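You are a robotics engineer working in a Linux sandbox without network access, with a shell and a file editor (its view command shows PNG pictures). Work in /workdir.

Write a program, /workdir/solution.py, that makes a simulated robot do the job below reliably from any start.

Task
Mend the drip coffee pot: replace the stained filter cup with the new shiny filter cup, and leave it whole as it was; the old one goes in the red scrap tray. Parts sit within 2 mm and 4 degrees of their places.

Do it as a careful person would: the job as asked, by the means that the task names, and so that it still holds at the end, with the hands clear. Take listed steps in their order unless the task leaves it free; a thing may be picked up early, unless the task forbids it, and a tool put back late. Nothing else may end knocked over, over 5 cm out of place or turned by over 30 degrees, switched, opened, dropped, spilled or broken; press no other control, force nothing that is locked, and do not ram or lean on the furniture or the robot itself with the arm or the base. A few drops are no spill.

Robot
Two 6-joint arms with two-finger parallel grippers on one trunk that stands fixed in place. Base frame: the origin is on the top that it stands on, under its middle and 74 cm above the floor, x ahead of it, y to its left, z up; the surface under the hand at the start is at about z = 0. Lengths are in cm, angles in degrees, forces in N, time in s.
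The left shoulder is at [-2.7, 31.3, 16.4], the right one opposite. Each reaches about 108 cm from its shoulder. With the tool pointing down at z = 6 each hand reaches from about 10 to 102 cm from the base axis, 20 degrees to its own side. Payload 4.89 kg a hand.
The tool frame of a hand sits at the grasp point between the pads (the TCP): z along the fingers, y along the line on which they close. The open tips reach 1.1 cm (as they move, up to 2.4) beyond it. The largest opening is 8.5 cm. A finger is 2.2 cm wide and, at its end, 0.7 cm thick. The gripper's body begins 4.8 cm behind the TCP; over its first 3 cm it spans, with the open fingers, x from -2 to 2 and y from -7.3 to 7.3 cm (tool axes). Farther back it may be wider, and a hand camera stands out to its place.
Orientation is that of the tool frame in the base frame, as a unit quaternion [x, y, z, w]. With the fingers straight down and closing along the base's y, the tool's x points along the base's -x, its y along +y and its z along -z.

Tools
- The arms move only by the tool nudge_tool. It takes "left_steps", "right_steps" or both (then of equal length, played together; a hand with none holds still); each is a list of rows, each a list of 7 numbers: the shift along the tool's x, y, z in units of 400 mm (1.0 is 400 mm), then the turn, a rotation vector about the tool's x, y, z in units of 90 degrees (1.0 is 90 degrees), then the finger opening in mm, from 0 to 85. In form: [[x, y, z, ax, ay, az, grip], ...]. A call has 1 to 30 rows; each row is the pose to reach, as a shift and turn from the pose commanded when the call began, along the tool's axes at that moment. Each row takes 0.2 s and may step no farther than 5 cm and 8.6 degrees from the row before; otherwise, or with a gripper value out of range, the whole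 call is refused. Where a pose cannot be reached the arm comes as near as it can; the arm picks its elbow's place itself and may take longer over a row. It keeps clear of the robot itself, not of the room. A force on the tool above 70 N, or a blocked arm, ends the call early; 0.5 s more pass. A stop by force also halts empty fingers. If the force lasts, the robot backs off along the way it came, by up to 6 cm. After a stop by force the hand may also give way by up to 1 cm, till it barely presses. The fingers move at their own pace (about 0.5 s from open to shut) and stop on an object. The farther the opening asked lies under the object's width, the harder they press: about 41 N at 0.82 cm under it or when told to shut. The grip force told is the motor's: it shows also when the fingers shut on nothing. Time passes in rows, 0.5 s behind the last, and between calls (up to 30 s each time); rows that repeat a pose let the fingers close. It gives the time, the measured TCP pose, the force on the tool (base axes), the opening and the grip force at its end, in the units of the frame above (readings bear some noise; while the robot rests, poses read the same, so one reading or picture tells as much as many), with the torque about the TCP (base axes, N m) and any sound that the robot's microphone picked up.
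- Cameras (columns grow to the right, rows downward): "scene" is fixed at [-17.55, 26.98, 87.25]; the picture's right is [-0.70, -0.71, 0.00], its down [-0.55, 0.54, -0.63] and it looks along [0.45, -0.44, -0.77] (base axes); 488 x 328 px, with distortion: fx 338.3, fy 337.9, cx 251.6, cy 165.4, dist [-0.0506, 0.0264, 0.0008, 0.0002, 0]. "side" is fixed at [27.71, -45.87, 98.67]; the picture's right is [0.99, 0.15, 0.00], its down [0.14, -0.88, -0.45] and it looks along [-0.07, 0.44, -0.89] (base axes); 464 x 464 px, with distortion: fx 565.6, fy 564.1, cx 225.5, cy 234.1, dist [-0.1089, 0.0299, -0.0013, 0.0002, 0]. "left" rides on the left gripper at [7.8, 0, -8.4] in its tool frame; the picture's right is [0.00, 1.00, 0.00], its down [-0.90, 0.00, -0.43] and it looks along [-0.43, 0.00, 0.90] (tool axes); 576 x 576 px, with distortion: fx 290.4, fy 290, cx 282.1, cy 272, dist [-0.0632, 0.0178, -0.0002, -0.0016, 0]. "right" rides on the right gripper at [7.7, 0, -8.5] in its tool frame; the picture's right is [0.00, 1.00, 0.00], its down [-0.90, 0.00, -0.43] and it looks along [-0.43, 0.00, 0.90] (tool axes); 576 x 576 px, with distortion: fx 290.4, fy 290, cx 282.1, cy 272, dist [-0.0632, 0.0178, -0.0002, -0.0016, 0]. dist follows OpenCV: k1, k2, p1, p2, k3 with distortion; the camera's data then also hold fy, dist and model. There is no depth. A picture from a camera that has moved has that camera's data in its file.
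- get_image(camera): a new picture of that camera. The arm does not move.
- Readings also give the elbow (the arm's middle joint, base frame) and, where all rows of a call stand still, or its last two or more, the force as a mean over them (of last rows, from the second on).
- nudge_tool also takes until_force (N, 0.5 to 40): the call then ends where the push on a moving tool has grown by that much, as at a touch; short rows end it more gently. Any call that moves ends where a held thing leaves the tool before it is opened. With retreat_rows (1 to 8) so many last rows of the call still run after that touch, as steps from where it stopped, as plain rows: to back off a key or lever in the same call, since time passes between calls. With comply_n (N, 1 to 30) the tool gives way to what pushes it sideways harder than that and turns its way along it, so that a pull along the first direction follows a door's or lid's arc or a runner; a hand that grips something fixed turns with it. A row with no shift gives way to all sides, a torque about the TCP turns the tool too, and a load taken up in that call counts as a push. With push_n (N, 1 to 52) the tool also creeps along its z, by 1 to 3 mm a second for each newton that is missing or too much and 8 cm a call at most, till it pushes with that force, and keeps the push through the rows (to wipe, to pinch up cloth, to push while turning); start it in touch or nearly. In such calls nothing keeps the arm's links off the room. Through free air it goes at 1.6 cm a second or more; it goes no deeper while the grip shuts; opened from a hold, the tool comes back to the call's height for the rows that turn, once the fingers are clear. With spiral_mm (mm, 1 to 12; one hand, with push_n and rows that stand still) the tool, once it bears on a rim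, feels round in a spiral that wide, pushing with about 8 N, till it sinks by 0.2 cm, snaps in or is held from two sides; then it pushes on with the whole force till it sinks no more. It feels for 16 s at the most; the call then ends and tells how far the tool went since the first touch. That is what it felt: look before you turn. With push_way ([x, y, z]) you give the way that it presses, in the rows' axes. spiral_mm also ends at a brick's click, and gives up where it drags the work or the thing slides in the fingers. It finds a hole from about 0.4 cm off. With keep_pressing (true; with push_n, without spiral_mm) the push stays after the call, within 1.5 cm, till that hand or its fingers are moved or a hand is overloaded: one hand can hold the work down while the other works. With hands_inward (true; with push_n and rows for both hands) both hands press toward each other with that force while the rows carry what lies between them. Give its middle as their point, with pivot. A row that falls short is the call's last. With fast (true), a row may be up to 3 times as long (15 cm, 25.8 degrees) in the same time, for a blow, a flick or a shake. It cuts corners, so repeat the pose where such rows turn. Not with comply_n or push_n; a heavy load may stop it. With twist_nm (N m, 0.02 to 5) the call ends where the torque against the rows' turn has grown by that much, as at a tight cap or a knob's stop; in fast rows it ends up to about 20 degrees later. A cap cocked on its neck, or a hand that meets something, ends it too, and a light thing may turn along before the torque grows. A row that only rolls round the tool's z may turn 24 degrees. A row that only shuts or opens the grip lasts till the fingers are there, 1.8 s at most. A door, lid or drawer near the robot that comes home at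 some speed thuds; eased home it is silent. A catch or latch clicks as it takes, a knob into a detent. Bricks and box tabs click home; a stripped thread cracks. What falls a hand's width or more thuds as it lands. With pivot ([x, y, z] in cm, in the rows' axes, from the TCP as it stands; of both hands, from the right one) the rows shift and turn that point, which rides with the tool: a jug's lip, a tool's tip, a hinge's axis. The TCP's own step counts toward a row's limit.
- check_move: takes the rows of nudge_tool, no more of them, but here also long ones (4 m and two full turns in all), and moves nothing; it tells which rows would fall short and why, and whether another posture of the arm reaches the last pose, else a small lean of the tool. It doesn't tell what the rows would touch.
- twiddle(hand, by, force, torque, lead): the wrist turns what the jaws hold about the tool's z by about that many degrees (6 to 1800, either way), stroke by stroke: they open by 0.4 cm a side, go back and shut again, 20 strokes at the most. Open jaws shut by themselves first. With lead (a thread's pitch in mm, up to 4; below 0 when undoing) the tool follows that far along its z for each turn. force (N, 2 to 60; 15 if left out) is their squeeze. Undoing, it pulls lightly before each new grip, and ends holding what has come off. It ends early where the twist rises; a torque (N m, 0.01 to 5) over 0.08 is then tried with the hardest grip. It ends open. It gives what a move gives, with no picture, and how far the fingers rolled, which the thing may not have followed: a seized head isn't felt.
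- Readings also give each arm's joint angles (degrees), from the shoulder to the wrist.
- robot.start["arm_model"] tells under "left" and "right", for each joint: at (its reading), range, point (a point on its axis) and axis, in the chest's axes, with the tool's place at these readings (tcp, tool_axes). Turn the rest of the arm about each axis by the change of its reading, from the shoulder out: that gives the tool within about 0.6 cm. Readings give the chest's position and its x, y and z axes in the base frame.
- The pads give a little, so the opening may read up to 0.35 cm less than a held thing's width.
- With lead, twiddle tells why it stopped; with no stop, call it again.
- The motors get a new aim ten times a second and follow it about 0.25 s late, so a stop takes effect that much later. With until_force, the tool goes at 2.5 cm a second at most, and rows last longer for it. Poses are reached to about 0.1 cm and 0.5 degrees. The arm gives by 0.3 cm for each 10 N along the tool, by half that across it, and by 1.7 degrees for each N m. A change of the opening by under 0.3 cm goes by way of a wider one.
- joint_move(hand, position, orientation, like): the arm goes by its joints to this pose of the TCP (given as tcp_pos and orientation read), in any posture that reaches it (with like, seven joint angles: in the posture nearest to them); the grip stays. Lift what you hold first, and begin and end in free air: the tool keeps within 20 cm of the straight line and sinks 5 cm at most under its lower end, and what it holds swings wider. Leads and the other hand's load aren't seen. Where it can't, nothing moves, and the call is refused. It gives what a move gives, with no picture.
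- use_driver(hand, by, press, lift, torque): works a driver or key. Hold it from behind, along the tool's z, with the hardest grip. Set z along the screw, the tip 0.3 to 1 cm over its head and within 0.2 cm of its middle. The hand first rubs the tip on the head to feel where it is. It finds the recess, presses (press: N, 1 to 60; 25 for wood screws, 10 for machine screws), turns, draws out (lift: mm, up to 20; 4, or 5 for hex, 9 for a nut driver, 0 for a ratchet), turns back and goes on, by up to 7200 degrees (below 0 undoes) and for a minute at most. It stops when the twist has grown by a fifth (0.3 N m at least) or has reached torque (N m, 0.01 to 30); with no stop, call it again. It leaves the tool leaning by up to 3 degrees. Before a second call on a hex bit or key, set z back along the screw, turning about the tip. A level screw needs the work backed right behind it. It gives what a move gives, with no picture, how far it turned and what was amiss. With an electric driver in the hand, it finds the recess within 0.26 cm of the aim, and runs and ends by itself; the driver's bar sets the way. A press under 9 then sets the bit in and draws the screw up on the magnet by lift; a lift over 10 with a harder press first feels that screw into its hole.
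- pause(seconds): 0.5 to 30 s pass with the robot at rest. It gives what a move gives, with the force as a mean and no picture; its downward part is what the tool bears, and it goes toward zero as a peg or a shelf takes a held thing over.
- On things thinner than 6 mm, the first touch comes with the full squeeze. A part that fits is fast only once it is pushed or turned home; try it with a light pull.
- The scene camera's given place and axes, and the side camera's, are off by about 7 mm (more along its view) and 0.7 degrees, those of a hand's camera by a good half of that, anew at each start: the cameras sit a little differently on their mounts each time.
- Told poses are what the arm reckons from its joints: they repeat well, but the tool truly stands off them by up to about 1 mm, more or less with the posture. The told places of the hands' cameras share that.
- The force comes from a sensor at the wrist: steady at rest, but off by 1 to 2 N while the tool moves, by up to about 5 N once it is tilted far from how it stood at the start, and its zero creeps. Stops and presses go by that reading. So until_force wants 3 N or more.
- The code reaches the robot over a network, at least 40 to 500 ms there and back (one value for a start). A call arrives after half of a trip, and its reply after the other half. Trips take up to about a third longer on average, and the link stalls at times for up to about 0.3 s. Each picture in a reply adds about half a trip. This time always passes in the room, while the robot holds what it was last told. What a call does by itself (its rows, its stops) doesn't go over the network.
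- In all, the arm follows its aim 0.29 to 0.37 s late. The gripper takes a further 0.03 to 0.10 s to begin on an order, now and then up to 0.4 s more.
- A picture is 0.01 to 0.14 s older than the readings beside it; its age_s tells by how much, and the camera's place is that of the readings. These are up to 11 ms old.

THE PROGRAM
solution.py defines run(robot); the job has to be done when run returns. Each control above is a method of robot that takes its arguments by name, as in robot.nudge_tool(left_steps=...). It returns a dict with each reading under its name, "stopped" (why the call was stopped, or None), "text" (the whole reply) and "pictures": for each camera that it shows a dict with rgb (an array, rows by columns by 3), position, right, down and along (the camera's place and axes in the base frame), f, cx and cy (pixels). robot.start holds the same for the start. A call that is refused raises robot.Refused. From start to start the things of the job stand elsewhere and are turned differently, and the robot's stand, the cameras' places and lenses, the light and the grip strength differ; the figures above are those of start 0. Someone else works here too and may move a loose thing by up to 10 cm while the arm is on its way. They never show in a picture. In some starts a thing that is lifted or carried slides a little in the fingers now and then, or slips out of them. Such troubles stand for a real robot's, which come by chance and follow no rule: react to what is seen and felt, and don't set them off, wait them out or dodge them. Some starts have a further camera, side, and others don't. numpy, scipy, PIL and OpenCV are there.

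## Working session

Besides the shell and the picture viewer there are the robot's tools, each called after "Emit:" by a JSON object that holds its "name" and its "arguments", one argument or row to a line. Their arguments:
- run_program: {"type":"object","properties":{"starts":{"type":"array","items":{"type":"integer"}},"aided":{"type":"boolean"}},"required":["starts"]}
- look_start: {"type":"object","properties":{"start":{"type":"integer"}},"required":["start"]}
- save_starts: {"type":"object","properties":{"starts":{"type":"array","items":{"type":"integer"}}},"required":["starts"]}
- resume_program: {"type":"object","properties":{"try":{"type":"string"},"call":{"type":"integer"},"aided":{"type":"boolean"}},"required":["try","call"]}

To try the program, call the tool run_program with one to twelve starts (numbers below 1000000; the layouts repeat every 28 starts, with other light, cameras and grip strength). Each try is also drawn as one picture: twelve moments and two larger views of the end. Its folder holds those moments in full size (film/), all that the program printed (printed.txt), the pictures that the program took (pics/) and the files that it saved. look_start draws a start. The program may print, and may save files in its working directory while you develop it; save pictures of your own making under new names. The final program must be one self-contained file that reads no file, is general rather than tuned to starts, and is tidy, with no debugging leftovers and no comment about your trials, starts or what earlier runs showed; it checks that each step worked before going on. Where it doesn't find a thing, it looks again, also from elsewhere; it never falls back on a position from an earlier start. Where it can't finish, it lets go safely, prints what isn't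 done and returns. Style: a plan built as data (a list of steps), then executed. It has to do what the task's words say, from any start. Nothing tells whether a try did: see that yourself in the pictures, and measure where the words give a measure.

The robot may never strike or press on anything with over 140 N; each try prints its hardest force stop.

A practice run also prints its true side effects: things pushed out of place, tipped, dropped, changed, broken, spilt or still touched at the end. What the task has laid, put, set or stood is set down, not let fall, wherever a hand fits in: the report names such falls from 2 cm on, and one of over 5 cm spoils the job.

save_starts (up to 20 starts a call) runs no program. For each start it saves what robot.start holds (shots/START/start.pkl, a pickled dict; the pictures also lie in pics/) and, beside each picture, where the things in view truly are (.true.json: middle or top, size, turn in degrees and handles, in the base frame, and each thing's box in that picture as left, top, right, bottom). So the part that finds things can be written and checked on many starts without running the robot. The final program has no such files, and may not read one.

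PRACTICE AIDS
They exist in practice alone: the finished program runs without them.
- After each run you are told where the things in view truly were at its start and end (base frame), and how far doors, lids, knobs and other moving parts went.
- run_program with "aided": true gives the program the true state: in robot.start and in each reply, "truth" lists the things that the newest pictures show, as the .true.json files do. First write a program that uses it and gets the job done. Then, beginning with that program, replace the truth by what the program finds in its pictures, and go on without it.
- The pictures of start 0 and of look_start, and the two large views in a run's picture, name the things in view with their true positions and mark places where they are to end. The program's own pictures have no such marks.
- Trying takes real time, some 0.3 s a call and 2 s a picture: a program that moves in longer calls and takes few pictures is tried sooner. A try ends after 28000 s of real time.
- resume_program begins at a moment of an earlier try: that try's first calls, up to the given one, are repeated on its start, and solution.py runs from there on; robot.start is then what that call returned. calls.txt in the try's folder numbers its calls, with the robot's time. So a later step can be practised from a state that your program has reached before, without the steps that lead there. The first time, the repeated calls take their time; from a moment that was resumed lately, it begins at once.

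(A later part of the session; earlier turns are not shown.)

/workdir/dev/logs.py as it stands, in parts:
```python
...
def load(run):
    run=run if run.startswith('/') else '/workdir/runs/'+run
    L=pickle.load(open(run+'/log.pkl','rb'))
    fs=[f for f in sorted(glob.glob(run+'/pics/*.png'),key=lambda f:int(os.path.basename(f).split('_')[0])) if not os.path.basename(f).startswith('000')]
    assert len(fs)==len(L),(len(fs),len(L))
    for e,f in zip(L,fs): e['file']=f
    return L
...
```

View /workdir/runs/043_start148/film.png

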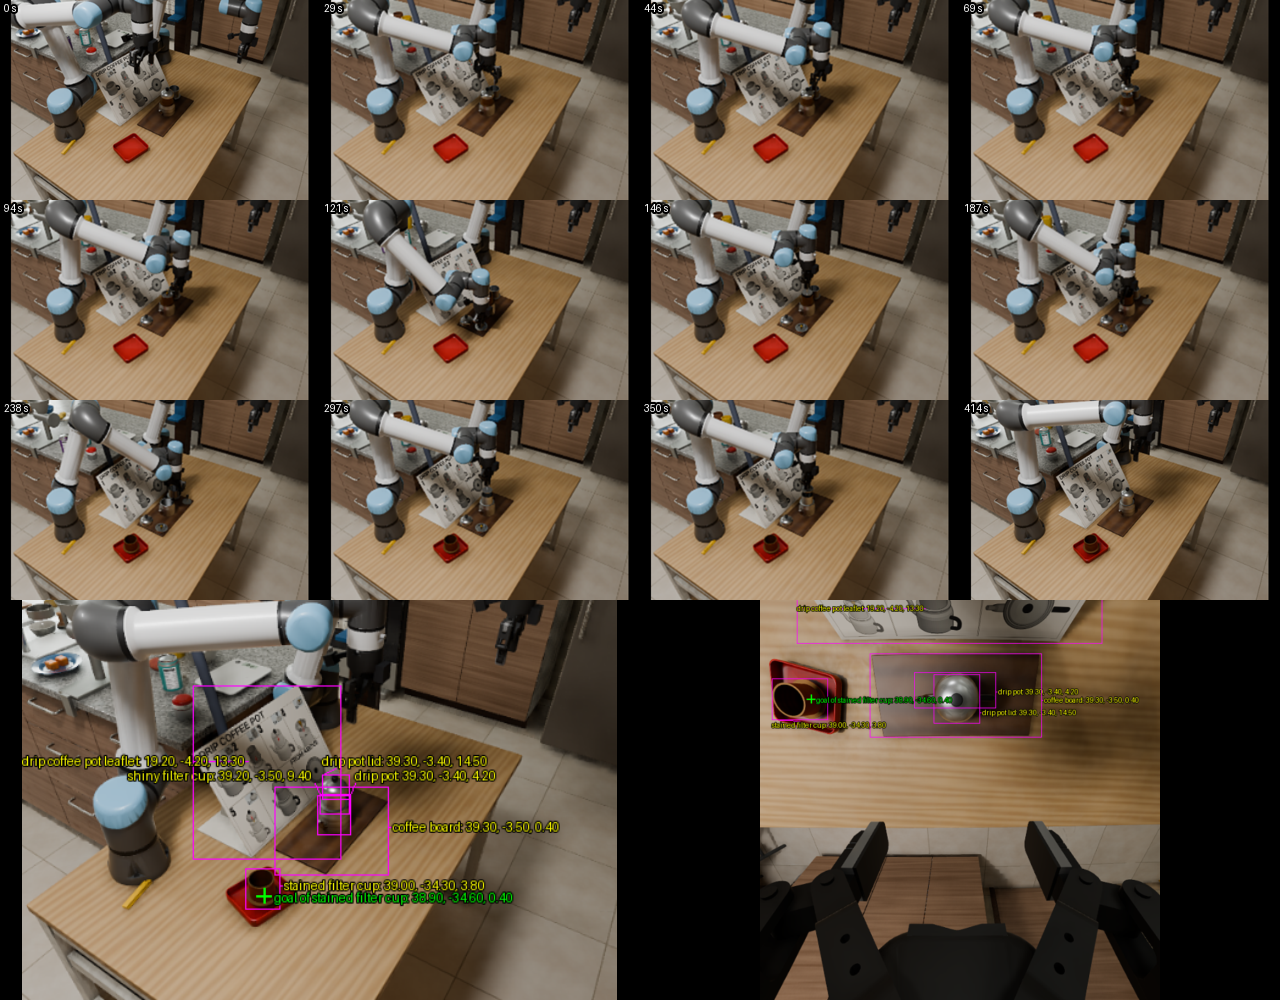

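```bash
cd /workdir && python - <<'E'
import pickle,glob,numpy as np
for r in sorted(glob.glob('runs/0[23]*/log.pkl')):
    s=int(r.split('start')[1].split('/')[0])
    if s%28 not in (3,8,13,16,17,18): continue
    L=pickle.load(open(r,'rb')); last=None; out=[]
    for i,e in enumerate(L):
        for t in e['truth'] or []:
            if 'leaflet' in t['name']:
                c=(tuple(t['centre']),t['yaw'])
                if c!=last: out.append((i,e['tag'][-40:],np.round(e['p'],0).tolist(),c,t['size'] if last is None else '')); last=c
    print(r,s%28)
    for o in out: print('    ',o)
E
python - <<'E'
import pickle
s=pickle.load(open('/workdir/shots/8/start.pkl','rb'))
for k in ('left','right'): print(k,s['arm_model'][k]); print(s[k+'_joint angles'],s[k+'_tcp_pos'],s[k+'_elbow'])
E
```

```text
runs/020_start59/log.pkl 3
     (0, 'locate_board', [46.0, -16.0, 38.0], ((17.0, -1.8, 13.3), 88.0), [42.0, 19.3, 26.5])
     (17, 'transfer/find_again/views_round/look', [41.0, 7.0, 32.0], ((18.9, -2.1, 13.3), 93.0), '')
runs/020_start64/log.pkl 8
     (0, 'locate_board', [45.0, -19.0, 38.0], ((17.4, -3.8, 13.3), 85.0), [42.0, 19.3, 26.5])
runs/021_start59/log.pkl 3
     (0, 'locate_board', [46.0, -16.0, 38.0], ((17.0, -1.8, 13.3), 88.0), [42.0, 19.3, 26.5])
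     (52, 'put_in_tray/locate_tray/views_round/look', [41.0, -24.0, 33.0], ((17.2, -1.9, 13.3), 89.0), '')
runs/021_start64/log.pkl 8
     (0, 'locate_board', [45.0, -19.0, 38.0], ((17.4, -3.8, 13.3), 85.0), [42.0, 19.3, 26.5])
     (26, 'transfer/put_in_tray/carry_over/look', [39.0, -34.0, 14.0], ((18.5, -4.1, 13.3), 87.0), '')
     (27, 'put_in_tray/locate_tray/views_round/look', [42.0, -26.0, 33.0], ((19.2, -4.2, 13.3), 89.0), '')
runs/022_start59/log.pkl 3
     (0, 'locate_board', [46.0, -16.0, 38.0], ((17.0, -1.8, 13.3), 88.0), [42.0, 19.3, 26.5])
     (36, 'ransfer/find_again/seek/views_round/look', [41.0, 7.0, 32.0], ((18.8, -2.1, 13.3), 93.0), '')
runs/022_start69/log.pkl 13
     (0, 'locate_board', [41.0, -16.0, 38.0], ((16.5, 0.1, 13.3), 91.0), [42.0, 19.3, 26.5])
runs/030_start18/log.pkl 18
     (0, 'locate_board', [44.0, -17.0, 38.0], ((16.9, 0.0, 13.3), 89.0), [42.0, 19.3, 26.5])
runs/032_start18/log.pkl 18
     (0, 'locate_board', [44.0, -17.0, 38.0], ((16.9, 0.0, 13.3), 89.0), [42.0, 19.3, 26.5])
runs/035_start209/log.pkl 13
     (0, 'locate_board', [43.0, -18.0, 38.0], ((16.5, 0.1, 13.3), 91.0), [42.0, 19.3, 26.5])
runs/035_start212/log.pkl 16
     (0, 'locate_board', [41.0, -18.0, 38.0], ((16.0, 1.4, 13.3), 89.0), [42.0, 19.3, 26.5])
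runs/035_start213/log.pkl 17
     (0, 'locate_board', [40.0, -17.0, 38.0], ((17.1, 3.8, 13.3), 91.0), [42.0, 19.3, 26.5])
runs/035_start214/log.pkl 18
     (0, 'locate_board', [44.0, -17.0, 38.0], ((16.9, 0.0, 13.3), 89.0), [42.0, 19.3, 26.5])
runs/037_start232/log.pkl 8
     (0, 'choose_hand/views', [66.0, 19.0, 42.0], ((17.4, -3.8, 13.3), 85.0), [42.0, 19.3, 26.5])
     (26, 'transfer/put_in_tray/carry_over/look', [39.0, -34.0, 17.0], ((18.5, -4.1, 13.3), 87.0), '')
     (27, 'ransfer/put_in_tray/set_down/let_go/look', [39.0, -34.0, 11.0], ((19.2, -4.3, 13.3), 89.0), '')
runs/037_start241/log.pkl 17
     (4, 'locate_board', [40.0, -17.0, 38.0], ((17.1, 3.8, 13.3), 91.0), [42.0, 19.3, 26.5])
left {'at': [7.53, 11.75, 0.0, 69.29, 81.12, 89.96, 7.55], 'range': [[-170.0, 170.0], [-95.0, 112.0], [0.0, 0.0], [2.0, 164.0], [-66.0, 273.0], [-170.0, 170.0], [-175.0, 175.0]], 'point': [[6.0, 42.0, 0.0], [4.19, 28.32, 0.0], [4.19, 28.32, 0.0], [14.49, 40.17, 41.61], [52.87, 35.1, 47.72], [51.21, 22.51, 47.72], [61.14, 21.19, 37.73]], 'axis': [[0.0, 0.0, -1.0], [0.1311, 0.9914, 0.0], [0.0, 0.0, 0.0], [0.1311, 0.9914, 0.0], [-0.1311, -0.9914, 0.0], [0.9914, -0.1311, 0.0014], [-0.0013, 0.0009, 1.0]], 'slides': [False, False, False, False, False, False, False], 'tcp': [61.15, 21.17, 23.53], 'tool_axes': [[-1.0, -0.0003, -0.0013], [-0.0003, 1.0, -0.0009], [0.0013, -0.0009, -1.0]]}
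[7.5, 11.7, 0.0, 69.3, 81.1, 90.0, 7.6] [61.15, 21.17, 39.93] [14.51, 40.22, 58.01]
right {'at': [1.15, -22.94, 0.0, 114.49, 91.65, 90.02, 1.12], 'range': [[-170.0, 170.0], [-95.0, 112.0], [0.0, 0.0], [2.0, 164.0], [-66.0, 273.0], [-170.0, 170.0], [-175.0, 175.0]], 'point': [[6.0, -42.0, 0.0], [5.72, -28.2, 0.0], [5.72, -28.2, 0.0], [-10.58, -41.63, 39.14], [28.6, -40.85, 38.08], [28.35, -28.15, 38.08], [38.36, -27.95, 28.1]], 'axis': [[0.0, 0.0, 1.0], [-0.02, 0.9998, 0.0], [0.0, 0.0, 0.0], [-0.02, 0.9998, 0.0], [0.02, -0.9998, 0.0], [-0.9998, -0.02, -0.0018], [0.0019, -0.0003, -1.0]], 'slides': [False, False, False, False, False, False, False], 'tcp': [38.39, -27.96, 13.9], 'tool_axes': [[-1.0, -0.0004, -0.0019], [-0.0004, 1.0, -0.0003], [0.0019, -0.0003, -1.0]]}
[1.1, -22.9, 0.0, 114.5, 91.7, 90.0, 1.1] [38.4, -27.94, 30.3] [-10.61, -41.62, 55.5]
```

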